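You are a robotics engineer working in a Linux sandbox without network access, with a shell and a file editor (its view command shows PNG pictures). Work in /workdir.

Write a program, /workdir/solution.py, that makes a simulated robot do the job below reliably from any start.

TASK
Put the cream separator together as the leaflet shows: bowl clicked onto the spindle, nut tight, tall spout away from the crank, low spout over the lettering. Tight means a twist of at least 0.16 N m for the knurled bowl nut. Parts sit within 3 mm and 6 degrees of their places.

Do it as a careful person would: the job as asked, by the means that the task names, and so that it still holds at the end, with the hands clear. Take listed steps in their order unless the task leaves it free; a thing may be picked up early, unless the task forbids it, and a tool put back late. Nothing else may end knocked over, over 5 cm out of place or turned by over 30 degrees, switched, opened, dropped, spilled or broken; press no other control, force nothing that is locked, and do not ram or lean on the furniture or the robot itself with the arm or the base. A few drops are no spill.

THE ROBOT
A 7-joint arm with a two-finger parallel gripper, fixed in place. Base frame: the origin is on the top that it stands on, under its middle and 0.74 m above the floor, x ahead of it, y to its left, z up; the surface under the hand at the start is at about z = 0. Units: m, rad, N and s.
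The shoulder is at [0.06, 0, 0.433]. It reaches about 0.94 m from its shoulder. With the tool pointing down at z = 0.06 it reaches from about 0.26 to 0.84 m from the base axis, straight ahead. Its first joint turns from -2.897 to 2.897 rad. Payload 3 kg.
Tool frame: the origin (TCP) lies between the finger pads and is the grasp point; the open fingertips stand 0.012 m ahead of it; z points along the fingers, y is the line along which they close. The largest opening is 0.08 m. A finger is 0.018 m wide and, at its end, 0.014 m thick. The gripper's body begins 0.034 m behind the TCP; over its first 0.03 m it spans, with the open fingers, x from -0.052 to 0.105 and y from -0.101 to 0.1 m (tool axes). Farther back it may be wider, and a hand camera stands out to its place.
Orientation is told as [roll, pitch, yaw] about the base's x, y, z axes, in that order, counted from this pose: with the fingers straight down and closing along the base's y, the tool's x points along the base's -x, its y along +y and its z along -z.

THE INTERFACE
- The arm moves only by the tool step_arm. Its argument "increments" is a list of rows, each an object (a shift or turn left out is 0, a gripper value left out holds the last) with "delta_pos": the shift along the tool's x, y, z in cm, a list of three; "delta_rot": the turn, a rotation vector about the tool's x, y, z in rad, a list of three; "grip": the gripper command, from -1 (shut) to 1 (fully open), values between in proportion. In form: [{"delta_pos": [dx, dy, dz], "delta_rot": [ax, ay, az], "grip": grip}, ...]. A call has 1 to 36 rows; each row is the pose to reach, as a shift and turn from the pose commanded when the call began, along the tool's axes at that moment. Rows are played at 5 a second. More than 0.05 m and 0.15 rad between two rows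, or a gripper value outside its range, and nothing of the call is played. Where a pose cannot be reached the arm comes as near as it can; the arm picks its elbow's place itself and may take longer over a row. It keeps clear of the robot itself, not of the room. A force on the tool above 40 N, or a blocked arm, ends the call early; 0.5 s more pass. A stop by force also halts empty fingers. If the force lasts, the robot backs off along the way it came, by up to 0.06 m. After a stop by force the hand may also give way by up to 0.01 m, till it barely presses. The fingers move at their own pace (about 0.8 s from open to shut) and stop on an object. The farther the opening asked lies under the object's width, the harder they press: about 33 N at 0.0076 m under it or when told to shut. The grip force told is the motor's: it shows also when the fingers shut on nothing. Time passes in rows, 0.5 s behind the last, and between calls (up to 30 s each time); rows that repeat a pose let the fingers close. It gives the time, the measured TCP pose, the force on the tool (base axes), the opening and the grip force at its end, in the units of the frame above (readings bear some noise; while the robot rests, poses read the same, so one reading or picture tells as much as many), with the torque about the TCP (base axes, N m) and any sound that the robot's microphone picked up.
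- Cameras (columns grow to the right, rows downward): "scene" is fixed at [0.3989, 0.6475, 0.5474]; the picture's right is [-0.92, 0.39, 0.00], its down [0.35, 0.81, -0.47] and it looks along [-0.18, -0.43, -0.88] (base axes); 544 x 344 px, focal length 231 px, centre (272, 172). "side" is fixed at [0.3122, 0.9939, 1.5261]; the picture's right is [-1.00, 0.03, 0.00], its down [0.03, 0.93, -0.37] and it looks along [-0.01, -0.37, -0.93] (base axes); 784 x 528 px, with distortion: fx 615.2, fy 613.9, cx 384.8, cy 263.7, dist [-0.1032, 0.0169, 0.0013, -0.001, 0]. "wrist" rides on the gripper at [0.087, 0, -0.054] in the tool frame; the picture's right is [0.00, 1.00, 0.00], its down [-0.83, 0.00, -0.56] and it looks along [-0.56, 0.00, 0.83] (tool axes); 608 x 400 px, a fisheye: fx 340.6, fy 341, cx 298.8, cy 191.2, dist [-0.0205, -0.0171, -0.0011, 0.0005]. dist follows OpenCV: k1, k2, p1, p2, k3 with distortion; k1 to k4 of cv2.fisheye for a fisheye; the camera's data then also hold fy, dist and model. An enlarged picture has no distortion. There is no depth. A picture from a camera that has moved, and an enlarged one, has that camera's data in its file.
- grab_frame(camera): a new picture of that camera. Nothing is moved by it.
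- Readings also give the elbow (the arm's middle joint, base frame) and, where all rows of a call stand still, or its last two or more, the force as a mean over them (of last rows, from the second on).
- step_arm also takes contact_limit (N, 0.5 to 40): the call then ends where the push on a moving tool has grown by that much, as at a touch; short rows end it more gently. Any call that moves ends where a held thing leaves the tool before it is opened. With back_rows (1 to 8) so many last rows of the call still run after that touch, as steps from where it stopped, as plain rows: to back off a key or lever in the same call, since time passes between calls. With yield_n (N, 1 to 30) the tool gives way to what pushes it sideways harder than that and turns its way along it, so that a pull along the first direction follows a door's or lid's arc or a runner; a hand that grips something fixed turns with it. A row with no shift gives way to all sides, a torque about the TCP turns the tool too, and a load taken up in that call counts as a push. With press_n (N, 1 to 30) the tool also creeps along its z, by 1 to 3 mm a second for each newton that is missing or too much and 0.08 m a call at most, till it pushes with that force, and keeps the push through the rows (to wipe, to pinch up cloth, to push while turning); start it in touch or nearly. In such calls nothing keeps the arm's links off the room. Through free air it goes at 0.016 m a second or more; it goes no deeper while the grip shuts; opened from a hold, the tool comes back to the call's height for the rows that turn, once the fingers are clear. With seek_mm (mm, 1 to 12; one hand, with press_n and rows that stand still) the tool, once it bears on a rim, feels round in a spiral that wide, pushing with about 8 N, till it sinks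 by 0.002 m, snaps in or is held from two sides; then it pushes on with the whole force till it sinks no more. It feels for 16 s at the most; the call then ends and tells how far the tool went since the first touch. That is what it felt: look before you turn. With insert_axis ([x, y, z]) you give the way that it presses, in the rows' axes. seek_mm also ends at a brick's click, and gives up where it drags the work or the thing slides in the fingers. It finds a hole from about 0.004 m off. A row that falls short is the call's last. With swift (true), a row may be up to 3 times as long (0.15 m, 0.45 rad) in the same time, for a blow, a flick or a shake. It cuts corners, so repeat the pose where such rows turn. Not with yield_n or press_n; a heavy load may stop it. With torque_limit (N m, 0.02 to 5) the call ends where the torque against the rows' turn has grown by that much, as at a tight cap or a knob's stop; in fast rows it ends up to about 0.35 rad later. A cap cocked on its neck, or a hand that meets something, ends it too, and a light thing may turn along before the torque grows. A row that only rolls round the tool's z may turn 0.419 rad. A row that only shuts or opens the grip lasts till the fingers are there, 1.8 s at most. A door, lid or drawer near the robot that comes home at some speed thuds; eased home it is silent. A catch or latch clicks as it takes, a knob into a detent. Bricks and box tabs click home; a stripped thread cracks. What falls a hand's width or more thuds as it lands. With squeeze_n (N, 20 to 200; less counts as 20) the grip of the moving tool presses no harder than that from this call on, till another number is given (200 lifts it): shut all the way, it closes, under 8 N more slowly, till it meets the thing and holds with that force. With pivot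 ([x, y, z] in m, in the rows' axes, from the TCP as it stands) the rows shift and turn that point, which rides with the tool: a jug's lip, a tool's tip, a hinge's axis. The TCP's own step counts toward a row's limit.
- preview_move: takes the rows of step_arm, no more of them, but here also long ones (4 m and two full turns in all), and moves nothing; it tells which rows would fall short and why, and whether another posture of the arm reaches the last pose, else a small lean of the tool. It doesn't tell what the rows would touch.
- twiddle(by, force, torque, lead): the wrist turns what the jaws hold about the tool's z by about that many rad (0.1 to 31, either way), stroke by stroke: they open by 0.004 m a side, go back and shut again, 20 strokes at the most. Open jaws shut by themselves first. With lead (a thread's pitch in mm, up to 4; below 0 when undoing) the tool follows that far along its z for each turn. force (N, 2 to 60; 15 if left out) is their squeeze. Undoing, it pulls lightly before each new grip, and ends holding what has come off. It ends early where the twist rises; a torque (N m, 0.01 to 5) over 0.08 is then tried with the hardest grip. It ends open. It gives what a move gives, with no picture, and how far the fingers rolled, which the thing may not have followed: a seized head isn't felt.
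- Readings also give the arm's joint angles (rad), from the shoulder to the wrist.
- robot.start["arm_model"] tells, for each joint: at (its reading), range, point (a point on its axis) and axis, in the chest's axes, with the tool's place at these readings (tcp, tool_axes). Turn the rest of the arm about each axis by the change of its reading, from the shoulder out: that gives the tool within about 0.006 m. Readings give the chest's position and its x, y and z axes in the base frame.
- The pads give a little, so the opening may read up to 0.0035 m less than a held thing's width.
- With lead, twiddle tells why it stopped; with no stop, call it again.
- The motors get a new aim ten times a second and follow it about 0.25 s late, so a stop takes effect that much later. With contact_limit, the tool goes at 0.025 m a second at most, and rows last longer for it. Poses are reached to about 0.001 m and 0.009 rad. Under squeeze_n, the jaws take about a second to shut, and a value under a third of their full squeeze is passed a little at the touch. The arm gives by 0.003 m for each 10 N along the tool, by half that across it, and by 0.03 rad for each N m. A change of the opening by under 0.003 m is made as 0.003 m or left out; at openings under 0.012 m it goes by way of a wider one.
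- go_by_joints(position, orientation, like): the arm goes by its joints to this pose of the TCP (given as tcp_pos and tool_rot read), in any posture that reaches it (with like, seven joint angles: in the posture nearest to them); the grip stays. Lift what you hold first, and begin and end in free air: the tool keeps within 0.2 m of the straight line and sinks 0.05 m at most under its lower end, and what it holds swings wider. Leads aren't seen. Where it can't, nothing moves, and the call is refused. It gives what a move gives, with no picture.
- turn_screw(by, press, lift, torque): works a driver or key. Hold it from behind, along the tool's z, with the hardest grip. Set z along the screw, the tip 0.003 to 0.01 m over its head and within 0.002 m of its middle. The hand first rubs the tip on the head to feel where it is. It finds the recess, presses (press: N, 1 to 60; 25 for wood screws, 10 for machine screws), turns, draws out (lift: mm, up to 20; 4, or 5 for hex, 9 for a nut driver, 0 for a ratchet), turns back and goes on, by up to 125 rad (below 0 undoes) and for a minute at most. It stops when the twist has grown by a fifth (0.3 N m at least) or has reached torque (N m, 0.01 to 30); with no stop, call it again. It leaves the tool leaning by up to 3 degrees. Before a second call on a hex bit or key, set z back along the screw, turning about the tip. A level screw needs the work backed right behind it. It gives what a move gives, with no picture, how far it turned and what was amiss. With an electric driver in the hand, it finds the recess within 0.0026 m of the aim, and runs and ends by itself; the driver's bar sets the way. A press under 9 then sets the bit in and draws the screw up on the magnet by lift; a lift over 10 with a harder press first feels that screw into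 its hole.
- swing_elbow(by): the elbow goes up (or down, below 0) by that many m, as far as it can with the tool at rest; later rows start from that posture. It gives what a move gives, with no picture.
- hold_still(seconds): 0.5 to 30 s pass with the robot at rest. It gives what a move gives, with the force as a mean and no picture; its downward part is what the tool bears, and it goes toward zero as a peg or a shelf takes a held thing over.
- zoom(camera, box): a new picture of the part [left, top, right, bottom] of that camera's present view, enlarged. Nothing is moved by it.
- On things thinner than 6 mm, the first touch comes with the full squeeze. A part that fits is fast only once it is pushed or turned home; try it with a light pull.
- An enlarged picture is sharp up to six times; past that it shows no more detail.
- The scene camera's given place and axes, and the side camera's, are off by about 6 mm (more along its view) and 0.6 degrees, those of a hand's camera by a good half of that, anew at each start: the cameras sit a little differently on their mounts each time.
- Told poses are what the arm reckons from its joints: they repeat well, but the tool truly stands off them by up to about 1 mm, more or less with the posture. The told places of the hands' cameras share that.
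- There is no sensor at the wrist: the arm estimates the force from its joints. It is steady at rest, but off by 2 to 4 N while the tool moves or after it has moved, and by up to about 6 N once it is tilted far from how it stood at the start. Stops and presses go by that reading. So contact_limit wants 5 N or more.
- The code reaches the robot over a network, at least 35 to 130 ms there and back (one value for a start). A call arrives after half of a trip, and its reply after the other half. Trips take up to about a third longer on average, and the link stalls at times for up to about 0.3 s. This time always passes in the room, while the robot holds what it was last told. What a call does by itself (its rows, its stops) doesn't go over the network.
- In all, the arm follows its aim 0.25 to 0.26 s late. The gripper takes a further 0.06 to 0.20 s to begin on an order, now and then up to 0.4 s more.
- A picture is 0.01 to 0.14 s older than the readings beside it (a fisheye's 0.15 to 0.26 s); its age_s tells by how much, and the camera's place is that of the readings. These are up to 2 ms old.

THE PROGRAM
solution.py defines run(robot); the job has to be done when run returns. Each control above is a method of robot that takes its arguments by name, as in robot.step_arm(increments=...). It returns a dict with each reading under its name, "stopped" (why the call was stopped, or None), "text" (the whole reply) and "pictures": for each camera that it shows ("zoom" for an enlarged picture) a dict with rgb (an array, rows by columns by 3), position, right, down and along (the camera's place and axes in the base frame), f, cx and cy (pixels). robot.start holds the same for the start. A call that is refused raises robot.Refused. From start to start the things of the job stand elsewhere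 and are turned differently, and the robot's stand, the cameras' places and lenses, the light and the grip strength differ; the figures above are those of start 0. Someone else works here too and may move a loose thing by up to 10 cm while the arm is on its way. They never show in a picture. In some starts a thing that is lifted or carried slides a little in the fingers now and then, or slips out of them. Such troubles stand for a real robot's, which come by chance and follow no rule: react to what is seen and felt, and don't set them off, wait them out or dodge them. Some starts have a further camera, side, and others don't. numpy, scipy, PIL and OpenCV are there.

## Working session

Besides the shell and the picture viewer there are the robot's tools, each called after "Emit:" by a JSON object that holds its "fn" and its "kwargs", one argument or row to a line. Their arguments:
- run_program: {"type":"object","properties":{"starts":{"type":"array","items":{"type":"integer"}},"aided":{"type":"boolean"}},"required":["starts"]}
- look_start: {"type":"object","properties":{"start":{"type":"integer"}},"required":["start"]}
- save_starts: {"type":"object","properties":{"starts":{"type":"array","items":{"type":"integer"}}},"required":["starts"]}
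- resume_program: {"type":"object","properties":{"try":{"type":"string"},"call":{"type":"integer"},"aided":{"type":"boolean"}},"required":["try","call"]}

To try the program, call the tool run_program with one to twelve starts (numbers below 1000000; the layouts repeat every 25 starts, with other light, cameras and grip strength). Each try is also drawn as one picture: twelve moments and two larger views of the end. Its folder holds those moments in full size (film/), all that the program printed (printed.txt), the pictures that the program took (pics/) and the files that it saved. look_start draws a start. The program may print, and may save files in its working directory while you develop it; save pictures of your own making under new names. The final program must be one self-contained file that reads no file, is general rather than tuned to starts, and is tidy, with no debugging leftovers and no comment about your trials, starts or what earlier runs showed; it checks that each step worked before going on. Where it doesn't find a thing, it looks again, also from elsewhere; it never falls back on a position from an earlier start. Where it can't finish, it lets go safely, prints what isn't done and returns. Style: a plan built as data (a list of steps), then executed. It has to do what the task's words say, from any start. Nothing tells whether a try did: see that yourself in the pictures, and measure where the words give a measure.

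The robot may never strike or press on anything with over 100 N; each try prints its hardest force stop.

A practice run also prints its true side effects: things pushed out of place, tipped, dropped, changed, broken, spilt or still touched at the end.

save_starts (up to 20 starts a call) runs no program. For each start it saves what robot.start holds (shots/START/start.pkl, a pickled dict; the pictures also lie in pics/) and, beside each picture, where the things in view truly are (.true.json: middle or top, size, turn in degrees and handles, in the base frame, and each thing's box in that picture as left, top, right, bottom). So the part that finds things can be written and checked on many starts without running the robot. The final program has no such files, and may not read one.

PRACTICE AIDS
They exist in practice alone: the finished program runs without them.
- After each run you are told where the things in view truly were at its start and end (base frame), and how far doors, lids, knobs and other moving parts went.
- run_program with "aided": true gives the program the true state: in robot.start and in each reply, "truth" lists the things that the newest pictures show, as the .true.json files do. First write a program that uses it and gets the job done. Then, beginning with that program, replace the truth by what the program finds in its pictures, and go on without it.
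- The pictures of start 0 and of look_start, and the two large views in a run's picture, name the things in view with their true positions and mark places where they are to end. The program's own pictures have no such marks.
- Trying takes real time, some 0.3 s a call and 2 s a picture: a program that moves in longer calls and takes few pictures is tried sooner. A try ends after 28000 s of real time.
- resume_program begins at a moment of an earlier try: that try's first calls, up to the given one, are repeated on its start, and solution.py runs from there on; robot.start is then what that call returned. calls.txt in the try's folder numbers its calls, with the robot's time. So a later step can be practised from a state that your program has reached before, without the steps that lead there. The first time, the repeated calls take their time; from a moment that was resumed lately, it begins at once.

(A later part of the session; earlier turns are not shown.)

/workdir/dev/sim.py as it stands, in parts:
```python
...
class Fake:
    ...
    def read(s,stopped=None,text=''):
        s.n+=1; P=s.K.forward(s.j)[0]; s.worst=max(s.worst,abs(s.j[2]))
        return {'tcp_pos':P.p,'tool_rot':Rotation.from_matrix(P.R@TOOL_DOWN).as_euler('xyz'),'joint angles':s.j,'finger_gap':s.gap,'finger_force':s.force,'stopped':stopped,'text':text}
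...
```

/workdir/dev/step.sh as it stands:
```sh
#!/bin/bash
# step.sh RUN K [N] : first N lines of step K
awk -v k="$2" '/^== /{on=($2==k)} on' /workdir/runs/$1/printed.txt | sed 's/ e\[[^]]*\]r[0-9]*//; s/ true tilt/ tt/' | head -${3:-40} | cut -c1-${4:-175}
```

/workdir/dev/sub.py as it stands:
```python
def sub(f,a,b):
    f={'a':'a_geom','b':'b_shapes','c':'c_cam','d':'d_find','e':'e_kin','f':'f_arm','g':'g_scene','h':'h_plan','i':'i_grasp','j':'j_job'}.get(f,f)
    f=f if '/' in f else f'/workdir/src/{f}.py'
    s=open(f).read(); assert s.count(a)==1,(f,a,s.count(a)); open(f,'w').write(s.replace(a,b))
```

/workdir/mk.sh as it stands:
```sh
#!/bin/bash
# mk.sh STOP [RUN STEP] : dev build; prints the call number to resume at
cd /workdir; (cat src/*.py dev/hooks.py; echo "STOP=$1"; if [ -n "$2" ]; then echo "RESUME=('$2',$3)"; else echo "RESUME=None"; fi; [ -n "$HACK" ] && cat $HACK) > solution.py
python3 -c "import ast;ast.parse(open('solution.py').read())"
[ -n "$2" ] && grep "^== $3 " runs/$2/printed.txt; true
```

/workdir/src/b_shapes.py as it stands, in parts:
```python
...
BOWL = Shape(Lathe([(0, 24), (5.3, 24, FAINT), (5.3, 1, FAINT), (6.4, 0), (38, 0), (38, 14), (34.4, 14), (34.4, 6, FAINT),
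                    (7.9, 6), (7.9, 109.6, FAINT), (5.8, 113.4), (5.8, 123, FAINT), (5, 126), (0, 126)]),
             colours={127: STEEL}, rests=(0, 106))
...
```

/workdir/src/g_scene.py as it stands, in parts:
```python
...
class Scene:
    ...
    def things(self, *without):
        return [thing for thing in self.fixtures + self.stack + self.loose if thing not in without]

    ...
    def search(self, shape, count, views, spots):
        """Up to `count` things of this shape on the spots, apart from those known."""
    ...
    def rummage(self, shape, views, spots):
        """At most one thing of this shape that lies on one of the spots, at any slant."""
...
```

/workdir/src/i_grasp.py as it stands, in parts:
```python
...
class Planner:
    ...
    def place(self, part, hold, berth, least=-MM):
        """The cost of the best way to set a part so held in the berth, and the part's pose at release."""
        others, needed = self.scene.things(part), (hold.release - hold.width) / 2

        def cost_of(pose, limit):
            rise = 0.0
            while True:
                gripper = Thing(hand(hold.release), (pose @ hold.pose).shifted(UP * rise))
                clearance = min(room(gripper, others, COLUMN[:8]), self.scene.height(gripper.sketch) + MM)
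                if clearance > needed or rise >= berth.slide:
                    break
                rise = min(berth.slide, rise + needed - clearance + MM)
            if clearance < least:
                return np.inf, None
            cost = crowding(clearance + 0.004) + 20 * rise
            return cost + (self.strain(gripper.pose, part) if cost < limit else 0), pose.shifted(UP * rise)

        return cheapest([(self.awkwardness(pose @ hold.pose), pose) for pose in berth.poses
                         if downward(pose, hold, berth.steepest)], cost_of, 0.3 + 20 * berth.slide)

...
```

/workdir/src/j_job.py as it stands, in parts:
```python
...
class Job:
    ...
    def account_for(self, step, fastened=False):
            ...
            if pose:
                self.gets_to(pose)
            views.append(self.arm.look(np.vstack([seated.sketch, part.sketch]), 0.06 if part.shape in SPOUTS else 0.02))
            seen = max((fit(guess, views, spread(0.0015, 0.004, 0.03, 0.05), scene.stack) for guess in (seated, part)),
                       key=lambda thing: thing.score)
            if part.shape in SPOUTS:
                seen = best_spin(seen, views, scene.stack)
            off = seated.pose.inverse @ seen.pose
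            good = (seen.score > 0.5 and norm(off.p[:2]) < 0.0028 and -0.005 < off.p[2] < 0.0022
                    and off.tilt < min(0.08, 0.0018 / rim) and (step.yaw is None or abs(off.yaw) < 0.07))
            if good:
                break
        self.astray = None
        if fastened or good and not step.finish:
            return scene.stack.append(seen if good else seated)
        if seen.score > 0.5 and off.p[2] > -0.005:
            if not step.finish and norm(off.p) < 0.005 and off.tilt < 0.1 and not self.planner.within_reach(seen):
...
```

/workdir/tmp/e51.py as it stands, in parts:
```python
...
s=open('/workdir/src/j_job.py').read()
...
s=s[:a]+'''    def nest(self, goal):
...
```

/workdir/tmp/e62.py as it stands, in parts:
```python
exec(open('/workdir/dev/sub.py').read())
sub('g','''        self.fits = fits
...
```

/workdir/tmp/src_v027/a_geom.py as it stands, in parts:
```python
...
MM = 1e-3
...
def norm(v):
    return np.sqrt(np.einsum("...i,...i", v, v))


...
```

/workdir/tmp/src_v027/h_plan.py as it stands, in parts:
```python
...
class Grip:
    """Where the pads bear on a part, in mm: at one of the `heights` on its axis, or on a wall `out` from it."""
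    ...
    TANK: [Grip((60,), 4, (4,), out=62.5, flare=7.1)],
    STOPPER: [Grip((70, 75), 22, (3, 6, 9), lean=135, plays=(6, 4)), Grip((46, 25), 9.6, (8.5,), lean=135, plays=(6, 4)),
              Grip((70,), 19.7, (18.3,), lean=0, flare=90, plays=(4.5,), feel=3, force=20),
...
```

```bash
cd /workdir && cat runs/02[78]_*/printed.txt | grep "^  seat " | python3 -c "
import sys,re,collections,numpy as np
D=collections.defaultdict(list)
for l in sys.stdin:
    n=l.split()[1]; o=np.array(re.search(r'off \[(.*)\]',l).group(1).split(),float); t=float(re.search(r'tilt ([\d.]+)',l).group(1)); s=float(re.search(r' s([\d.]+)',l).group(1))
    D[n].append((np.hypot(*o[:2]),o[2],t,s))
for n,v in D.items():
    v=np.array(v); print(n,len(v),'xy',np.round(np.sort(v[:,0])[-4:],1),'z',v[:,1].min(),v[:,1].max(),'tilt',v[:,2].max(),'score',v[:,3].min())
"; for r in 028_start34 027_start10; do dev/step.sh $r 14 40 170 | grep -v go_b | tail -12; done
```

```text
BOWL 12 xy [0.6 0.6 0.7 0.9] z -0.4 0.6 tilt 1.2 score 0.67
DISTRIBUTOR 12 xy [0.8 1.  2.  2.5] z -0.9 -0.0 tilt 0.2 score 0.79
DISC 72 xy [2.3 2.3 2.4 2.6] z -1.0 0.9 tilt 0.8 score 0.72
TOP_DISC 12 xy [0.9 1.3 2.  2.3] z -1.3 0.2 tilt 0.2 score 0.83
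HOOD 12 xy [1.1 1.3 1.9 2.5] z 0.2 1.1 tilt 0.3 score 0.82
NUT 12 xy [1.  1.6 2.3 2.4] z -0.6 1.6 tilt 1.3 score 0.75
TALL_SPOUT 12 xy [0.8 0.9 1.4 1.8] z -0.8 -0.1 tilt 1.2 score 0.85
LOW_SPOUT 12 xy [1.2 1.2 1.2 1.5] z -0.9 0.1 tilt 1.2 score 0.79
CHAMBER 12 xy [1.  1.1 1.4 1.8] z -0.9 0.2 tilt 0.3 score 0.76
FLOAT 12 xy [1.1 1.2 1.4 1.9] z -1.1 0.1 tilt 0.3 score 0.81
TANK 12 xy [0.6 0.9 1.1 1.4] z -0.3 1.1 tilt 0.2 score 0.8
STOPPER 10 xy [1.1 1.4 1.5 1.6] z -0.4 0.9 tilt 1.0 score 0.68
    #446 step4  t966.1 p[478.9 -99.1 56.6] j0.39,-0.80 F[-1.7 -2.3 -3.4] g11.0/36 
  in_hand@447: FLOAT [479.8 -100.3 30.4] tilt 0.2 yaw -152 s0.75 err [0.1 -0.2 0.9] tt 0 moved [-0.5 0.1 0.5]
    #448 step18  t971.2 p[115.9 -72.5 308.8] j0.27,-0.38 F[-1.1 0.1 -1.0] g11.0/36 
    #449 step7  t973.2 p[2.3 1.4 319.5] j0.21,-0.19 F[-1.3 0.2 0.1] g11.0/36 
  in_hand@450: FLOAT [1.3 0.9 293.3] tilt 0.2 yaw 90 s0.79 err [0.6 -0.7 -0.2] tt 0 moved [0.2 0.4 0.1]
    #451 step2  t974.9 p[1.4 0.3 304.1] j0.21,-0.21 F[-1.1 -1.7 -0.4] g11.0/36 
    #452 step10 {'yield_n': 3, 'contact_limit': 10} t977.5 p[0.8 0.7 276.1] j0.23,-0.27 F[-0.3 -1.4 0.3] g11.0/36 
    #453 step1  t978.5 p[0.8 0.5 276.3] j0.23,-0.27 F[-0.3 -0.5 0.8] g13.0/0 
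    #454 step4  t979.9 p[1.4 2.0 331.6] j0.22,-0.21 F[-2.3 -0.2 -1.7] g16.0/0 
    #455 step1  t980.7 p[0.6 0.8 331.7] j0.20,-0.19 F[-2.3 -0.9 -1.5] g16.0/0 
    #456 step1  t982.1 p[0.6 0.9 331.6] j0.20,-0.19 F[-2.4 -0.9 -1.5] g70.4/0 
  seat FLOAT [-1.7 -0.5 241.7] tilt 0.1 yaw 89 s0.81 err [-0.0 0.4 -0.8] tt 0 off [-1.8 -0.7 -0.5]
    #348 step1 {'contact_limit': 6} t786.5 p[467.5 -97.8 18.2] j0.37,-0.45 F[-1.4 -1.1 2.1] g28.2/0 
    #349 step1 {'squeeze_n': 200.0} t787.5 p[467.7 -97.6 18.3] j0.37,-0.45 F[-1.7 -1.2 2.5] g10.9/39 
    #350 step4  t788.9 p[467.9 -97.6 58.4] j0.38,-0.45 F[-0.5 -2.2 -0.6] g10.9/40 
  in_hand@351: FLOAT [467.0 -97.1 30.0] tilt 0.1 yaw 150 s0.84 err [0.4 -0.4 1.1] tt 0 moved [0.3 -0.8 -1.5]
    #352 step18  t793.9 p[-0.0 -1.2 321.0] j0.41,0.16 F[-1.1 0.0 -0.2] g10.9/39 
  in_hand@353: FLOAT [-0.8 -2.1 293.0] tilt 0.2 yaw 151 s0.81 err [-0.3 -0.9 0.2] tt 0 moved [0.8 0.8 0.5]
    #354 step2  t795.6 p[0.5 -0.5 304.9] j0.42,0.15 F[-1.0 -1.2 0.9] g10.9/38 
    #355 step13 {'yield_n': 3, 'contact_limit': 10} t798.8 p[1.0 -0.8 269.3] j0.44,0.11 F[-1.0 -1.6 5.6] g10.9/39 
    #356 step1  t800.2 p[1.2 -0.8 269.2] j0.44,0.11 F[0.0 -0.8 0.5] g14.9/0 
    #357 step4  t801.6 p[0.7 -0.7 323.9] j0.41,0.16 F[0.3 -0.5 1.0] g14.9/0 
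    #358 step1  t803.0 p[0.7 -1.3 323.7] j0.41,0.16 F[0.5 -2.1 -1.1] g70.4/0 
  seat FLOAT [0.6 -1.6 241.1] tilt 0.1 yaw 147 s0.82 err [-0.5 -1.2 -0.7] tt 0 off [0.4 -1.3 -1.1]
```

```bash
cd /workdir && cat > tmp/e63.py <<'E'
exec(open('/workdir/dev/sub.py').read())
sub('h','Grip((46, 25), 9.6, (8.5,), lean=135, plays=(6, 4)),','Grip((46, 25), 9.6, (8.5,), lean=135, plays=(6, 4), slack=10),')
sub('i','others, needed = self.scene.things(part), (hold.release - hold.width) / 2','others, needed = self.scene.things(part), min(3, hold.grip.slack) * MM')
sub('j','''norm(off.p[:2]) < 0.0028 and -0.005''','''norm(off.p[:2]) < (0.003 if step.onto is BOWL else 0.0023) and -0.005''')
E
python3 tmp/e63.py
rm -rf tmp/src_v029; cp -r src tmp/src_v029; ./mk.sh 99
```

```text
(no output)
```

Emit:
{"fn": "run_program", "kwargs": {
  "starts": [40,43,44,25,26,28,39,41,42,62,35,36],
  "aided": true
}}

```text
start 40: the program ran to its end; ended at 1499 s after 501 calls; force stops 0; side effects: none; picture: runs/030_start40/film.png
truly, at the start (base frame, m): copper distributor middle [0.479, -0.23, 0.018], turned 165.0 degrees; skimming disc middle [0.585, 0.005, 0.022], turned 90.0 degrees; skimming disc middle [0.62, 0.095, 0.022], turned -156.0 degrees; skimming disc middle [0.318, 0.155, 0.022], turned 25.0 degrees; skimming disc middle [0.612, 0.262, 0.022], turned 36.0 degrees; skimming disc middle [0.625, 0.363, 0.022], turned -144.0 degrees; skimming disc middle [0.585, 0.455, 0.022], turned 90.0 degrees; brass top disc middle [0.585, -0.085, 0.023], turned 90.0 degrees; bowl hood middle [0.314, -0.007, 0.064], turned -107.0 degrees; tall milk spout middle [0.313, -0.177, 0.054], turned -162.0 degrees; low cream spout middle [0.484, -0.09, 0.031], turned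 -90.0 degrees; float chamber middle [0.455, 0.39, 0.03], turned -132.0 degrees; copper float middle [0.611, 0.64, 0.023], turned 4.0 degrees; milk tank middle [0.45, 0.602, 0.044], turned -8.0 degrees; tank stopper middle [0.33, 0.368, 0.018], turned 97.0 degrees; bowl bottom middle [0.475, 0.065, 0.073], turned 90.0 degrees
truly, at the end (base frame, m): copper distributor middle [0.435, 0.23, 0.124], turned -128.0 degrees; skimming disc middle [0.435, 0.229, 0.154], turned 133.0 degrees; skimming disc middle [0.435, 0.229, 0.184], turned -98.0 degrees; skimming disc middle [0.435, 0.229, 0.174], turned 70.0 degrees; skimming disc middle [0.435, 0.229, 0.134], turned 68.0 degrees; skimming disc middle [0.435, 0.229, 0.164], turned -162.0 degrees; skimming disc middle [0.435, 0.23, 0.144], turned 96.0 degrees; brass top disc middle [0.435, 0.229, 0.194], turned 70.0 degrees; tall milk spout middle [0.435, 0.201, 0.172], turned -90.0 degrees; low cream spout middle [0.464, 0.23, 0.229], turned 0.0 degrees; float chamber middle [0.435, 0.231, 0.262], turned 26.0 degrees; copper float middle [0.611, 0.64, 0.023], turned 4.0 degrees; milk tank middle [0.474, -0.01, 0.044], turned -75.0 degrees; tank stopper middle [0.329, 0.369, 0.018], turned 97.0 degrees; bowl bottom middle [0.435, 0.23, 0.169], turned 130.0 degrees; knurled bowl nut middle [0.435, 0.23, 0.228], turned 125.0 degrees
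80.0/0 
    #499 go_b0  t1466.6 p[210.2 -3.3 299.1] e[0.0 0.1 0.2]r5 j0.09,-0.06 F[1.5 -0.1 1.1] g80.0/0 
  inspect@500: FLOAT [410.5 -175.7 0.5] tilt 0.1 yaw -167 s0.76 err [1.0 -0.3 -0.1] true tilt 0 moved [0.0 0.0 -0.0]
  any_grasp (7.2s): None
  shove (91.2s): None
float: there was no room for the hand round it
Stopped: the float would not go on. Not done: float, tank, stopper.
    #501 step5  t1498.7 p[210.0 -2.9 490.2] e[-0.6 -0.3 0.2]r4 j0.12,0.02 F[0.9 1.6 0.5] g80.0/0 
-                                                                                                                                                                                                                                                                                                                                                                                                                                                                                                                                                                                                                                                                                                                                                                                                                                                                                                                                                                                                                                                                                                                                                                                                                                                                                                                                                                                                                                                                                                                                                                                                                                                                                                                                                                                                                                                                                                                                                                                            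                                                                                    done real 8579s

start 43: the program ran to its end; ended at 1679 s after 558 calls; force stops 0; side effects: none; picture: runs/030_start43/film.png
truly, at the start (base frame, m): copper distributor middle [0.663, -0.037, 0.012], turned -1.0 degrees; skimming disc middle [0.552, 0.205, 0.022], turned 135.0 degrees; skimming disc middle [0.503, 0.287, 0.022], turned -146.0 degrees; skimming disc middle [0.45, 0.363, 0.022], turned -5.0 degrees; skimming disc middle [0.361, 0.396, 0.022], turned 135.0 degrees; skimming disc middle [0.318, 0.479, 0.022], turned -19.0 degrees; skimming disc middle [0.185, 0.588, 0.022], turned -24.0 degrees; brass top disc middle [0.615, 0.141, 0.023], turned 135.0 degrees; bowl hood middle [0.322, 0.088, 0.064], turned 79.0 degrees; tall milk spout middle [0.394, -0.08, 0.048], turned 173.0 degrees; low cream spout middle [0.547, 0.067, 0.031], turned -45.0 degrees; float chamber middle [0.152, 0.442, 0.03], turned 135.0 degrees; copper float middle [0.063, 0.651, 0.023], turned -12.0 degrees; milk tank middle [0.0, 0.474, 0.044], turned 135.0 degrees; tank stopper middle [0.094, 0.274, 0.016], turned -90.0 degrees; bowl bottom middle [0.41, 0.211, 0.04], turned 138.0 degrees
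truly, at the end (base frame, m): copper distributor middle [0.286, 0.258, 0.124], turned 33.0 degrees; skimming disc middle [0.286, 0.258, 0.184], turned 167.0 degrees; skimming disc middle [0.286, 0.258, 0.164], turned -123.0 degrees; skimming disc middle [0.286, 0.258, 0.174], turned -9.0 degrees; skimming disc middle [0.286, 0.258, 0.134], turned 133.0 degrees; skimming disc middle [0.286, 0.258, 0.144], turned -37.0 degrees; skimming disc middle [0.286, 0.258, 0.154], turned -49.0 degrees; brass top disc middle [0.286, 0.258, 0.194], turned -144.0 degrees; bowl hood middle [0.286, 0.258, 0.166], turned 172.0 degrees; tall milk spout middle [0.308, 0.237, 0.172], turned -45.0 degrees; low cream spout middle [0.308, 0.278, 0.229], turned 45.0 degrees; float chamber middle [0.287, 0.258, 0.262], turned 113.0 degrees; copper float middle [0.288, 0.258, 0.265], turned -76.0 degrees; milk tank middle [0.287, 0.258, 0.307], turned 64.0 degrees; tank stopper middle [0.094, 0.274, 0.016], turned -98.0 degrees; bowl bottom middle [0.286, 0.258, 0.169], turned -52.0 degrees
 F[-0.1 3.0 1.7] g80.1/0 
  inspect@556: HOLDER [209.6 90.8 -2.4] tilt 1.0 yaw -90 s0.81 moved [-0.1 0.1 -0.1]
  inspect@557: STOPPER [129.1 90.0 10.0] tilt 97.1 yaw -115 s0.69 err [-0.1 0.2 -0.9] true tilt 98 moved [-0.0 0.0 -0.1]
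  any_grasp (3.0s): None
  shove (39.7s): None
stopper: there was no room for the hand round it
Stopped: the stopper would not go on. Not done: stopper.
    #558 step7  t1679.3 p[164.1 100.5 490.2] e[0.2 -0.5 0.4]r6 j0.11,0.04 F[0.5 2.0 0.7] g80.1/0 
-                                                                                                                                                                                                                                                                                                                                                                                                                                                                                                                                                                                                                                                                                                                                                                                                                                                                                                                                                                                                                                                                                                                                                                                                                                                                                                                                                                                                                                                                                                                                                                                                                                                                                                                                                                                                                                                                                                                                                                                                                                                                                done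 real 8616s

start 44: the program ran to its end; ended at 1304 s after 552 calls; force stops 0; side effects: none; picture: runs/030_start44/film.png
truly, at the start (base frame, m): copper distributor middle [0.598, 0.02, 0.012], turned 25.0 degrees; skimming disc middle [0.445, 0.24, 0.022], turned 135.0 degrees; skimming disc middle [0.397, 0.322, 0.022], turned -92.0 degrees; skimming disc middle [0.327, 0.39, 0.022], turned -125.0 degrees; skimming disc middle [0.255, 0.431, 0.022], turned 135.0 degrees; skimming disc middle [0.042, 0.337, 0.022], turned 41.0 degrees; skimming disc middle [0.115, 0.588, 0.022], turned -165.0 degrees; brass top disc middle [0.509, 0.177, 0.023], turned 135.0 degrees; bowl hood middle [0.231, 0.067, 0.064], turned 164.0 degrees; tall milk spout middle [0.299, -0.078, 0.046], turned -159.0 degrees; low cream spout middle [0.441, 0.102, 0.031], turned -45.0 degrees; float chamber middle [0.11, 0.431, 0.03], turned 47.0 degrees; copper float middle [-0.02, 0.748, 0.013], turned -109.0 degrees; milk tank middle [-0.106, 0.509, 0.044], turned 135.0 degrees; tank stopper middle [-0.047, 0.313, 0.04], turned 28.0 degrees; bowl bottom middle [0.325, 0.205, 0.073], turned 135.0 degrees
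truly, at the end (base frame, m): copper distributor middle [0.18, 0.293, 0.124], turned 69.0 degrees; skimming disc middle [0.18, 0.293, 0.184], turned 141.0 degrees; skimming disc middle [0.18, 0.294, 0.164], turned -84.0 degrees; skimming disc middle [0.181, 0.294, 0.144], turned -112.0 degrees; skimming disc middle [0.18, 0.293, 0.174], turned 95.0 degrees; skimming disc middle [0.18, 0.293, 0.154], turned -69.0 degrees; skimming disc middle [0.18, 0.293, 0.134], turned 132.0 degrees; brass top disc middle [0.18, 0.293, 0.194], turned 157.0 degrees; bowl hood middle [0.18, 0.293, 0.166], turned -94.0 degrees; tall milk spout middle [0.201, 0.273, 0.172], turned -45.0 degrees; low cream spout middle [0.201, 0.315, 0.229], turned 45.0 degrees; float chamber middle [0.18, 0.294, 0.262], turned 8.0 degrees; copper float middle [0.181, 0.294, 0.265], turned 166.0 degrees; milk tank middle [0.181, 0.295, 0.307], turned 105.0 degrees; tank stopper middle [0.181, 0.294, 0.324], turned 71.0 degrees; bowl bottom middle [0.18, 0.293, 0.169], turned 144.0 degrees
[0.0 0.0 0.0]r0 j0.09,-0.12 F[-1.3 -1.2 1.7] g27.7/0 
    #549 step4  t1300.5 p[-0.6 1.3 404.1] e[-0.4 -0.1 0.3]r0 j0.10,-0.11 F[-1.5 -0.3 -1.1] g27.7/0 
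    #550 step1  t1301.7 p[-0.6 1.3 403.9] e[-0.4 -0.1 0.1]r0 j0.10,-0.11 F[-1.4 -0.2 -0.9] g70.5/0 
  seat STOPPER [0.4 0.2 273.8] tilt 0.5 yaw -121 s0.79 err [0.2 0.3 0.2] true tilt 0 off [-0.1 0.3 0.1]
The separator is together.
    #552 step3  t1303.8 p[-1.1 1.0 489.7] e[0.3 -0.1 0.3]r2 j0.10,-0.10 F[-2.4 1.0 -1.1] g70.5/0 
-                                                                                                                                                                                                                                                                                                                                                                                                                                                                                                                                                                                                                                                                                                                                                                                                                                                                                                                                                                                                                                                                                                                                                                                                                                                                                                                                                                                                                                                                                                                                                                                                                                                                                                                                                                                                                                                                                                                                                                                                                                                                                done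 real 6259s

start 25: the program ran to its end; ended at 1240 s after 547 calls; force stops 0; side effects: none; picture: runs/030_start25/film.png
truly, at the start (base frame, m): copper distributor middle [0.72, 0.14, 0.012], turned 160.0 degrees; skimming disc middle [0.516, 0.311, 0.022], turned 135.0 degrees; skimming disc middle [0.369, 0.536, 0.021], turned -28.0 degrees; skimming disc middle [0.476, 0.429, 0.021], turned 114.0 degrees; skimming disc middle [0.226, 0.502, 0.022], turned 130.0 degrees; skimming disc middle [0.294, 0.591, 0.022], turned 112.0 degrees; skimming disc middle [0.199, 0.682, 0.022], turned 107.0 degrees; brass top disc middle [0.58, 0.248, 0.023], turned 135.0 degrees; bowl hood middle [0.315, 0.195, 0.064], turned 135.0 degrees; tall milk spout middle [0.446, 0.011, 0.054], turned -58.0 degrees; low cream spout middle [0.511, 0.173, 0.031], turned -45.0 degrees; float chamber middle [0.117, 0.548, 0.03], turned 135.0 degrees; copper float middle [0.01, 0.707, 0.023], turned 82.0 degrees; milk tank middle [-0.035, 0.58, 0.044], turned 135.0 degrees; tank stopper middle [0.069, 0.378, 0.017], turned -46.0 degrees; bowl bottom middle [0.375, 0.308, 0.04], turned 149.0 degrees
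truly, at the end (base frame, m): copper distributor middle [0.251, 0.364, 0.124], turned -143.0 degrees; skimming disc middle [0.251, 0.364, 0.134], turned 152.0 degrees; skimming disc middle [0.25, 0.365, 0.184], turned -27.0 degrees; skimming disc middle [0.251, 0.365, 0.174], turned 145.0 degrees; skimming disc middle [0.25, 0.365, 0.154], turned 87.0 degrees; skimming disc middle [0.25, 0.364, 0.164], turned 107.0 degrees; skimming disc middle [0.25, 0.365, 0.144], turned 100.0 degrees; brass top disc middle [0.251, 0.364, 0.194], turned 176.0 degrees; bowl hood middle [0.251, 0.364, 0.166], turned -172.0 degrees; tall milk spout middle [0.271, 0.343, 0.172], turned -45.0 degrees; low cream spout middle [0.271, 0.384, 0.229], turned 45.0 degrees; float chamber middle [0.251, 0.363, 0.262], turned 127.0 degrees; copper float middle [0.251, 0.362, 0.265], turned -54.0 degrees; milk tank middle [0.251, 0.362, 0.307], turned 80.0 degrees; tank stopper middle [0.252, 0.362, 0.324], turned 4.0 degrees; bowl bottom middle [0.251, 0.364, 0.169], turned -60.0 degrees
.3 -0.1 2.5]r4 j0.07,1.32 F[-0.2 -0.2 1.0] g27.8/0 
    #544 step4  t1236.3 p[-1.8 2.0 402.8] e[-0.1 -0.1 -0.1]r2 j0.09,1.12 F[-0.7 0.4 -1.2] g27.8/0 
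    #545 step1  t1237.5 p[-1.6 2.0 402.6] e[-0.2 0.0 -0.3]r2 j0.09,1.13 F[-0.8 0.2 -1.2] g69.9/0 
  seat STOPPER [-1.6 1.0 273.6] tilt 0.4 yaw -30 s0.72 err [-0.5 -1.3 -0.2] true tilt 0 off [-0.8 0.6 -0.1]
The separator is together.
    #547 step3  t1239.5 p[-1.4 2.5 489.7] e[-0.5 -0.3 -0.1]r2 j0.10,0.92 F[-0.6 0.0 -0.9] g69.9/0 
-                                                                                                                                                                                                                                                                                                                                                                                                                                                                                                                                                                                                                                                                                                                                                                                                                                                                                                                                                                                                                                                                                                                                                                                                                                                                                                                                                                                                                                                                                                                                                                                                                                                                                                                                                                                                                                                                                                                                                                                                                                                                                done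 real 6964s

start 26: the program ran to its end; ended at 1061 s after 475 calls; force stops 0; side effects: none; picture: runs/030_start26/film.png
truly, at the start (base frame, m): copper distributor middle [0.544, -0.059, 0.018], turned -113.0 degrees; skimming disc middle [0.481, 0.205, 0.022], turned 135.0 degrees; skimming disc middle [0.4, 0.27, 0.022], turned -127.0 degrees; skimming disc middle [0.368, 0.348, 0.022], turned -53.0 degrees; skimming disc middle [0.047, 0.269, 0.022], turned -111.0 degrees; skimming disc middle [0.285, 0.443, 0.022], turned 142.0 degrees; skimming disc middle [0.163, 0.523, 0.022], turned 135.0 degrees; brass top disc middle [0.544, 0.141, 0.023], turned 135.0 degrees; bowl hood middle [0.224, -0.012, 0.034], turned 138.0 degrees; tall milk spout middle [0.403, -0.127, 0.052], turned 110.0 degrees; low cream spout middle [0.476, 0.067, 0.031], turned -45.0 degrees; float chamber middle [0.1, 0.378, 0.03], turned 137.0 degrees; copper float middle [0.011, 0.711, 0.013], turned 119.0 degrees; milk tank middle [-0.071, 0.474, 0.044], turned 135.0 degrees; tank stopper middle [-0.013, 0.319, 0.018], turned 48.0 degrees; bowl bottom middle [0.361, 0.17, 0.073], turned 135.0 degrees
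truly, at the end (base frame, m): copper distributor middle [0.216, 0.258, 0.124], turned -143.0 degrees; skimming disc middle [0.216, 0.258, 0.154], turned 110.0 degrees; skimming disc middle [0.216, 0.258, 0.144], turned -110.0 degrees; skimming disc middle [0.216, 0.258, 0.164], turned -73.0 degrees; skimming disc middle [0.215, 0.258, 0.184], turned -180.0 degrees; skimming disc middle [0.215, 0.258, 0.174], turned 93.0 degrees; skimming disc middle [0.215, 0.258, 0.134], turned 64.0 degrees; brass top disc middle [0.215, 0.258, 0.194], turned 134.0 degrees; bowl hood middle [0.216, 0.258, 0.166], turned 10.0 degrees; tall milk spout middle [0.582, -0.145, 0.038], turned 41.0 degrees; low cream spout middle [0.512, 0.063, 0.031], turned -20.0 degrees; float chamber middle [0.1, 0.378, 0.03], turned 137.0 degrees; copper float middle [0.011, 0.711, 0.013], turned 119.0 degrees; milk tank middle [-0.071, 0.474, 0.044], turned 135.0 degrees; tank stopper middle [-0.013, 0.319, 0.019], turned 48.0 degrees; bowl bottom middle [0.216, 0.258, 0.169], turned 116.0 degrees
.1 0.5]r7 j-0.01,0.00 F[0.6 -1.6 3.3] g79.9/0 
  inspect@474: TALL_SPOUT [-498.5 46.7 39.7] tilt 90.0 yaw -94 s0.80 err [-5.2 -4.9 -11.2] true tilt 90 moved [0.0 -0.0 0.1]
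  any_grasp (0.0s): None
  shove (0.2s): None
tall spout: there was no room for the hand round it
Stopped: the tall spout would not go on. Not done: tall spout, low spout, float chamber, float, tank, stopper.
    #475 step6  t1061.1 p[-545.8 48.4 491.4] e[-0.7 -0.3 1.0]r7 j-0.02,-0.00 F[0.1 -1.8 2.2] g79.9/0 
-                                                                                                                                                                                                                                                                                                                                                                                                                                                                                                                                                                                                                                                                                                                                                                                                                                                                                                                                                                                                                                                                                                                                                                                                                                                                                                                                                                                                                                                                                                                                                                                                                                                                                                                                                                                                                                                                                                                                                                                                                                                                                done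 real 5263s

start 28: the program ran to its end; ended at 1006 s after 462 calls; force stops 0; side effects: none; picture: runs/030_start28/film.png
truly, at the start (base frame, m): copper distributor middle [0.537, -0.342, 0.012], turned 144.0 degrees; skimming disc middle [0.585, -0.095, 0.022], turned 90.0 degrees; skimming disc middle [0.572, -0.003, 0.022], turned 162.0 degrees; skimming disc middle [0.619, 0.086, 0.022], turned -18.0 degrees; skimming disc middle [0.598, 0.208, 0.022], turned 58.0 degrees; skimming disc middle [0.621, 0.336, 0.022], turned 167.0 degrees; skimming disc middle [0.478, 0.25, 0.022], turned -84.0 degrees; brass top disc middle [0.585, -0.185, 0.023], turned 90.0 degrees; bowl hood middle [0.319, -0.02, 0.064], turned 85.0 degrees; tall milk spout middle [0.257, -0.198, 0.047], turned 135.0 degrees; low cream spout middle [0.484, -0.19, 0.031], turned -90.0 degrees; float chamber middle [0.47, 0.355, 0.03], turned 90.0 degrees; copper float middle [0.577, 0.615, 0.013], turned 120.0 degrees; milk tank middle [0.385, 0.485, 0.044], turned 90.0 degrees; tank stopper middle [0.286, 0.274, 0.04], turned 97.0 degrees; bowl bottom middle [0.478, 0.015, 0.033], turned 25.0 degrees
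truly, at the end (base frame, m): copper distributor middle [0.436, 0.13, 0.124], turned -154.0 degrees; skimming disc middle [0.435, 0.13, 0.184], turned 127.0 degrees; skimming disc middle [0.435, 0.13, 0.164], turned -143.0 degrees; skimming disc middle [0.435, 0.13, 0.174], turned -8.0 degrees; skimming disc middle [0.436, 0.13, 0.154], turned 48.0 degrees; skimming disc middle [0.435, 0.13, 0.144], turned 174.0 degrees; skimming disc middle [0.435, 0.13, 0.134], turned -50.0 degrees; brass top disc middle [0.435, 0.13, 0.194], turned 112.0 degrees; bowl hood middle [0.435, 0.13, 0.166], turned 145.0 degrees; tall milk spout middle [0.436, 0.101, 0.172], turned -90.0 degrees; low cream spout middle [0.465, 0.13, 0.229], turned 0.0 degrees; float chamber middle [0.435, 0.13, 0.262], turned 60.0 degrees; copper float middle [0.436, 0.13, 0.265], turned 19.0 degrees; milk tank middle [0.434, 0.131, 0.307], turned 56.0 degrees; tank stopper middle [0.434, 0.131, 0.324], turned 88.0 degrees; bowl bottom middle [0.435, 0.13, 0.169], turned -143.0 degrees
-0.3 -0.1 0.1]r1 j0.09,-0.20 F[-1.0 -1.1 -0.9] g27.8/0 
    #458 step1  t1000.7 p[0.8 1.4 402.3] e[-0.3 -0.1 0.0]r1 j0.09,-0.20 F[-1.0 -1.1 -1.1] g69.8/0 
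    #460 step9  t1004.1 p[-10.1 31.3 479.9] e[0.0 0.7 0.4]r4 j0.12,0.07 F[0.9 -2.2 -0.8] g69.8/0 
  seat STOPPER [0.7 0.6 273.8] tilt 0.4 yaw 149 s0.82 err [-0.0 -0.0 -0.4] true tilt 0 off [0.4 0.3 0.1]
The separator is together.
    #462 step1  t1006.1 p[-10.2 31.2 490.5] e[0.0 0.3 0.4]r4 j0.11,0.07 F[0.9 -2.0 -1.4] g69.8/0 
-                                                                                                                                                                                                                                                                                                                                                                                                                                                                                                                                                                                                                                                                                                                                                                                                                                                                                                                                                                                                                                                                                                                                                                                                                                                                                                                                                                                                                                                                                                                                                                                                                                                                                                                                                                                                                                                                                                                                                                                                                                                                                done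 real 5919s

start 39: the program ran to its end; ended at 536 s after 300 calls; force stops 0; side effects: none; picture: runs/030_start39/film.png
truly, at the start (base frame, m): copper distributor middle [0.668, 0.05, 0.012], turned 156.0 degrees; skimming disc middle [0.552, 0.276, 0.022], turned 135.0 degrees; skimming disc middle [0.488, 0.339, 0.022], turned 135.0 degrees; skimming disc middle [0.449, 0.418, 0.022], turned -43.0 degrees; skimming disc middle [0.361, 0.467, 0.022], turned 135.0 degrees; skimming disc middle [0.336, 0.541, 0.022], turned -136.0 degrees; skimming disc middle [0.223, 0.58, 0.022], turned -122.0 degrees; brass top disc middle [0.615, 0.212, 0.023], turned 135.0 degrees; bowl hood middle [0.285, 0.119, 0.061], turned -102.0 degrees; tall milk spout middle [0.463, -0.005, 0.054], turned -24.0 degrees; low cream spout middle [0.547, 0.138, 0.031], turned -45.0 degrees; float chamber middle [0.151, 0.502, 0.03], turned 140.0 degrees; copper float middle [0.069, 0.779, 0.013], turned -84.0 degrees; milk tank middle [0.0, 0.544, 0.044], turned 135.0 degrees; tank stopper middle [0.042, 0.425, 0.018], turned 161.0 degrees; bowl bottom middle [0.431, 0.24, 0.073], turned 135.0 degrees
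truly, at the end (base frame, m): copper distributor middle [0.286, 0.328, 0.124], turned -146.0 degrees; skimming disc middle [0.286, 0.329, 0.184], turned 160.0 degrees; skimming disc middle [0.286, 0.329, 0.164], turned 168.0 degrees; skimming disc middle [0.286, 0.329, 0.144], turned -27.0 degrees; skimming disc middle [0.287, 0.328, 0.174], turned 112.0 degrees; skimming disc middle [0.286, 0.329, 0.154], turned -129.0 degrees; skimming disc middle [0.286, 0.329, 0.134], turned -143.0 degrees; brass top disc middle [0.286, 0.329, 0.194], turned -80.0 degrees; bowl hood middle [0.285, 0.119, 0.061], turned -102.0 degrees; tall milk spout middle [0.463, -0.005, 0.054], turned -24.0 degrees; low cream spout middle [0.547, 0.138, 0.031], turned -45.0 degrees; float chamber middle [0.151, 0.502, 0.03], turned 140.0 degrees; copper float middle [0.069, 0.779, 0.013], turned -84.0 degrees; milk tank middle [0.427, 0.244, 0.044], turned 67.0 degrees; tank stopper middle [0.04, 0.425, 0.018], turned 161.0 degrees; bowl bottom middle [0.286, 0.329, 0.169], turned 158.0 degrees
.2 1.8 -1.5]r4 j0.71,-0.38 F[0.6 0.5 -0.3] g80.1/0 
  inspect@299: HOOD [368.8 260.7 4.9] tilt 92.3 yaw 174 s0.71 err [-479.0 327.9 -48.5] true tilt 15 moved [0.2 -0.3 -0.2]
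  any_grasp (0.5s): None
  shove (0.1s): None
hood: there was no room for the hand round it
Stopped: the hood would not go on. Not done: hood, nut, tall spout, low spout, float chamber, float, tank, stopper.
    #300 step7  t536.4 p[452.5 246.4 490.8] e[-0.6 1.8 -1.2]r3 j0.84,-0.17 F[-0.2 0.8 -1.2] g80.1/0 
-                                                                                                                                                                                                                                                                                                                                                                                                                                                                                                                                                                                                                                                                                                                                                                                                                                                                                                                                                                                                                                                                                                                                                                                                                                                                                                                                                                                                                                                                                                                                                                                                                                                                                                                                                                                                                                                                                                                                                                                                                                                                                done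 real 2225s

start 41: the program ran to its end; ended at 1181 s after 516 calls; force stops 1, the hardest at 40 N; side effects: none; picture: runs/030_start41/film.png
truly, at the start (base frame, m): copper distributor middle [0.693, 0.113, 0.012], turned 4.0 degrees; skimming disc middle [0.516, 0.311, 0.022], turned 135.0 degrees; skimming disc middle [0.453, 0.375, 0.022], turned 135.0 degrees; skimming disc middle [0.389, 0.438, 0.022], turned 135.0 degrees; skimming disc middle [0.325, 0.502, 0.022], turned 135.0 degrees; skimming disc middle [0.262, 0.566, 0.022], turned 135.0 degrees; skimming disc middle [0.228, 0.676, 0.021], turned -48.0 degrees; brass top disc middle [0.58, 0.247, 0.023], turned 135.0 degrees; bowl hood middle [0.298, 0.146, 0.064], turned 33.0 degrees; tall milk spout middle [0.427, 0.019, 0.054], turned 119.0 degrees; low cream spout middle [0.511, 0.173, 0.031], turned -45.0 degrees; float chamber middle [0.171, 0.498, 0.03], turned -110.0 degrees; copper float middle [0.004, 0.782, 0.013], turned -43.0 degrees; milk tank middle [-0.035, 0.58, 0.044], turned 135.0 degrees; tank stopper middle [0.046, 0.413, 0.018], turned 93.0 degrees; bowl bottom middle [0.395, 0.337, 0.033], turned 71.0 degrees
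truly, at the end (base frame, m): copper distributor middle [0.251, 0.365, 0.124], turned 68.0 degrees; skimming disc middle [0.251, 0.365, 0.134], turned 154.0 degrees; skimming disc middle [0.251, 0.365, 0.184], turned 138.0 degrees; skimming disc middle [0.251, 0.365, 0.174], turned -40.0 degrees; skimming disc middle [0.25, 0.365, 0.144], turned 135.0 degrees; skimming disc middle [0.25, 0.365, 0.154], turned 139.0 degrees; skimming disc middle [0.251, 0.365, 0.164], turned -47.0 degrees; brass top disc middle [0.251, 0.365, 0.194], turned -178.0 degrees; tall milk spout middle [0.272, 0.344, 0.172], turned -45.0 degrees; low cream spout middle [0.274, 0.385, 0.229], turned 44.0 degrees; float chamber middle [0.251, 0.365, 0.262], turned 44.0 degrees; copper float middle [0.252, 0.366, 0.265], turned -124.0 degrees; milk tank middle [0.251, 0.364, 0.307], turned 79.0 degrees; tank stopper middle [0.251, 0.364, 0.324], turned -153.0 degrees; bowl bottom middle [0.251, 0.364, 0.169], turned -32.0 degrees; knurled bowl nut middle [0.251, 0.364, 0.228], turned -173.0 degrees
 e[0.0 -0.1 0.0]r0 j0.05,1.31 F[0.3 -0.4 -0.7] g27.6/0 
    #513 step4  t1177.1 p[-4.5 2.4 405.2] e[0.1 -0.1 -0.1]r0 j0.07,1.12 F[0.4 -0.1 -3.7] g27.6/0 
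    #514 step1  t1178.3 p[-4.5 2.4 404.9] e[0.1 -0.1 -0.4]r0 j0.07,1.12 F[0.4 -0.2 -3.6] g70.0/0 
  seat STOPPER [-1.2 1.3 274.3] tilt 0.2 yaw -34 s0.73 err [0.6 -2.1 0.1] true tilt 0 off [-1.5 1.1 0.6]
The separator is together.
    #516 step3  t1180.7 p[-4.7 2.9 490.0] e[-0.2 -0.5 -0.2]r3 j0.08,0.93 F[0.4 -0.6 -2.7] g70.0/0 
-                                                                                                                                                                                                                                                                                                                                                                                                                                                                                                                                                                                                                                                                                                                                                                                                                                                                                                                                                                                                                                                                                                                                                                                                                                                                                                                                                                                                                                                                                                                                                                                                                                                                                                                                                                                                                                                                                                                                                                                                                                                                                done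 real 6215s

start 42: the program ran to its end; ended at 939 s after 460 calls; force stops 0; side effects: none; picture: runs/030_start42/film.png
truly, at the start (base frame, m): copper distributor middle [0.449, -0.344, 0.012], turned -107.0 degrees; skimming disc middle [0.585, -0.095, 0.022], turned 90.0 degrees; skimming disc middle [0.618, -0.001, 0.022], turned -89.0 degrees; skimming disc middle [0.328, 0.262, 0.022], turned 0.0 degrees; skimming disc middle [0.615, 0.172, 0.022], turned 122.0 degrees; skimming disc middle [0.605, 0.297, 0.022], turned 61.0 degrees; skimming disc middle [0.605, 0.389, 0.022], turned -109.0 degrees; brass top disc middle [0.585, -0.185, 0.023], turned 90.0 degrees; bowl hood middle [0.307, -0.055, 0.064], turned -23.0 degrees; tall milk spout middle [0.256, -0.2, 0.046], turned 148.0 degrees; low cream spout middle [0.484, -0.19, 0.031], turned -90.0 degrees; float chamber middle [0.47, 0.355, 0.03], turned 90.0 degrees; copper float middle [0.598, 0.475, 0.023], turned 116.0 degrees; milk tank middle [0.458, 0.504, 0.044], turned -79.0 degrees; tank stopper middle [0.3, 0.358, 0.014], turned 147.0 degrees; bowl bottom middle [0.489, -0.04, 0.033], turned -44.0 degrees
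truly, at the end (base frame, m): copper distributor middle [0.435, 0.13, 0.124], turned -66.0 degrees; skimming disc middle [0.435, 0.13, 0.144], turned 112.0 degrees; skimming disc middle [0.435, 0.13, 0.174], turned -71.0 degrees; skimming disc middle [0.435, 0.13, 0.164], turned -29.0 degrees; skimming disc middle [0.435, 0.13, 0.184], turned 127.0 degrees; skimming disc middle [0.435, 0.13, 0.154], turned 53.0 degrees; skimming disc middle [0.435, 0.13, 0.134], turned -128.0 degrees; brass top disc middle [0.435, 0.13, 0.194], turned 141.0 degrees; bowl hood middle [0.435, 0.13, 0.166], turned 37.0 degrees; tall milk spout middle [0.434, 0.1, 0.172], turned -90.0 degrees; low cream spout middle [0.463, 0.13, 0.229], turned 0.0 degrees; float chamber middle [0.435, 0.129, 0.262], turned 56.0 degrees; copper float middle [0.436, 0.129, 0.265], turned 29.0 degrees; milk tank middle [0.434, 0.13, 0.307], turned -127.0 degrees; tank stopper middle [0.435, 0.13, 0.324], turned -49.0 degrees; bowl bottom middle [0.435, 0.13, 0.169], turned -90.0 degrees
0.1 -0.0 -0.3]r10 j0.08,1.02 F[0.3 0.3 -0.5] g31.0/0 
    #457 step4  t936.1 p[-7.3 -3.2 410.2] e[-0.0 -0.2 -0.1]r7 j0.06,1.00 F[-0.4 1.1 -1.2] g31.0/0 
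    #458 step1  t937.4 p[-7.6 -3.1 410.2] e[-0.1 -0.5 -0.1]r9 j0.06,1.00 F[-0.3 1.2 -1.1] g70.1/0 
  seat STOPPER [-0.1 -0.1 274.2] tilt 0.5 yaw -0 s0.71 err [-1.4 -1.2 -0.3] true tilt 0 off [-0.3 -0.0 0.5]
The separator is together.
    #460 step3  t939.4 p[-8.7 -2.9 491.2] e[-0.2 -1.2 0.6]r6 j0.04,0.98 F[0.7 1.5 0.3] g70.1/0 
-                                                                                                                                                                                                                                                                                                                                                                                                                                                                                                                                                                                                                                                                                                                                                                                                                                                                                                                                                                                                                                                                                                                                                                                                                                                                                                                                                                                                                                                                                                                                                                                                                                                                                                                                                                                                                                                                                                                                                                                                                                                                                done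 real 5288s

start 62: the program ran to its end; ended at 940 s after 441 calls; force stops 0; side effects: none; picture: runs/030_start62/film.png
truly, at the start (base frame, m): copper distributor middle [0.688, 0.127, 0.012], turned -79.0 degrees; skimming disc middle [0.481, 0.276, 0.022], turned 135.0 degrees; skimming disc middle [0.417, 0.339, 0.022], turned 135.0 degrees; skimming disc middle [0.353, 0.403, 0.022], turned 135.0 degrees; skimming disc middle [0.271, 0.443, 0.022], turned -125.0 degrees; skimming disc middle [0.062, 0.353, 0.022], turned -146.0 degrees; skimming disc middle [0.213, 0.537, 0.022], turned 171.0 degrees; brass top disc middle [0.544, 0.212, 0.023], turned 135.0 degrees; bowl hood middle [0.241, 0.127, 0.064], turned 102.0 degrees; tall milk spout middle [0.376, 0.048, 0.054], turned 150.0 degrees; low cream spout middle [0.476, 0.138, 0.031], turned -45.0 degrees; float chamber middle [0.081, 0.513, 0.03], turned 135.0 degrees; copper float middle [0.022, 0.74, 0.023], turned 24.0 degrees; milk tank middle [-0.071, 0.544, 0.044], turned 135.0 degrees; tank stopper middle [-0.001, 0.379, 0.019], turned -108.0 degrees; bowl bottom middle [0.361, 0.24, 0.073], turned 135.0 degrees
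truly, at the end (base frame, m): copper distributor middle [0.215, 0.329, 0.124], turned -13.0 degrees; skimming disc middle [0.216, 0.329, 0.144], turned 164.0 degrees; skimming disc middle [0.216, 0.329, 0.134], turned -169.0 degrees; skimming disc middle [0.215, 0.329, 0.184], turned 99.0 degrees; skimming disc middle [0.216, 0.329, 0.164], turned 146.0 degrees; skimming disc middle [0.216, 0.329, 0.174], turned -162.0 degrees; skimming disc middle [0.215, 0.329, 0.154], turned 175.0 degrees; brass top disc middle [0.216, 0.329, 0.194], turned 174.0 degrees; bowl hood middle [0.216, 0.329, 0.166], turned -166.0 degrees; tall milk spout middle [0.237, 0.308, 0.172], turned -45.0 degrees; low cream spout middle [0.238, 0.35, 0.229], turned 45.0 degrees; float chamber middle [0.216, 0.329, 0.262], turned 111.0 degrees; copper float middle [0.216, 0.329, 0.265], turned -20.0 degrees; milk tank middle [0.216, 0.329, 0.307], turned 78.0 degrees; tank stopper middle [0.217, 0.327, 0.324], turned 90.0 degrees; bowl bottom middle [0.216, 0.329, 0.169], turned 165.0 degrees
[-0.2 0.3 0.1]r4 j0.11,-0.79 F[-0.6 -1.4 2.0] g30.4/0 
    #438 step4  t937.2 p[11.0 -3.0 412.7] e[-0.1 -0.0 0.3]r4 j0.13,-0.78 F[-1.9 -0.9 0.6] g30.4/0 
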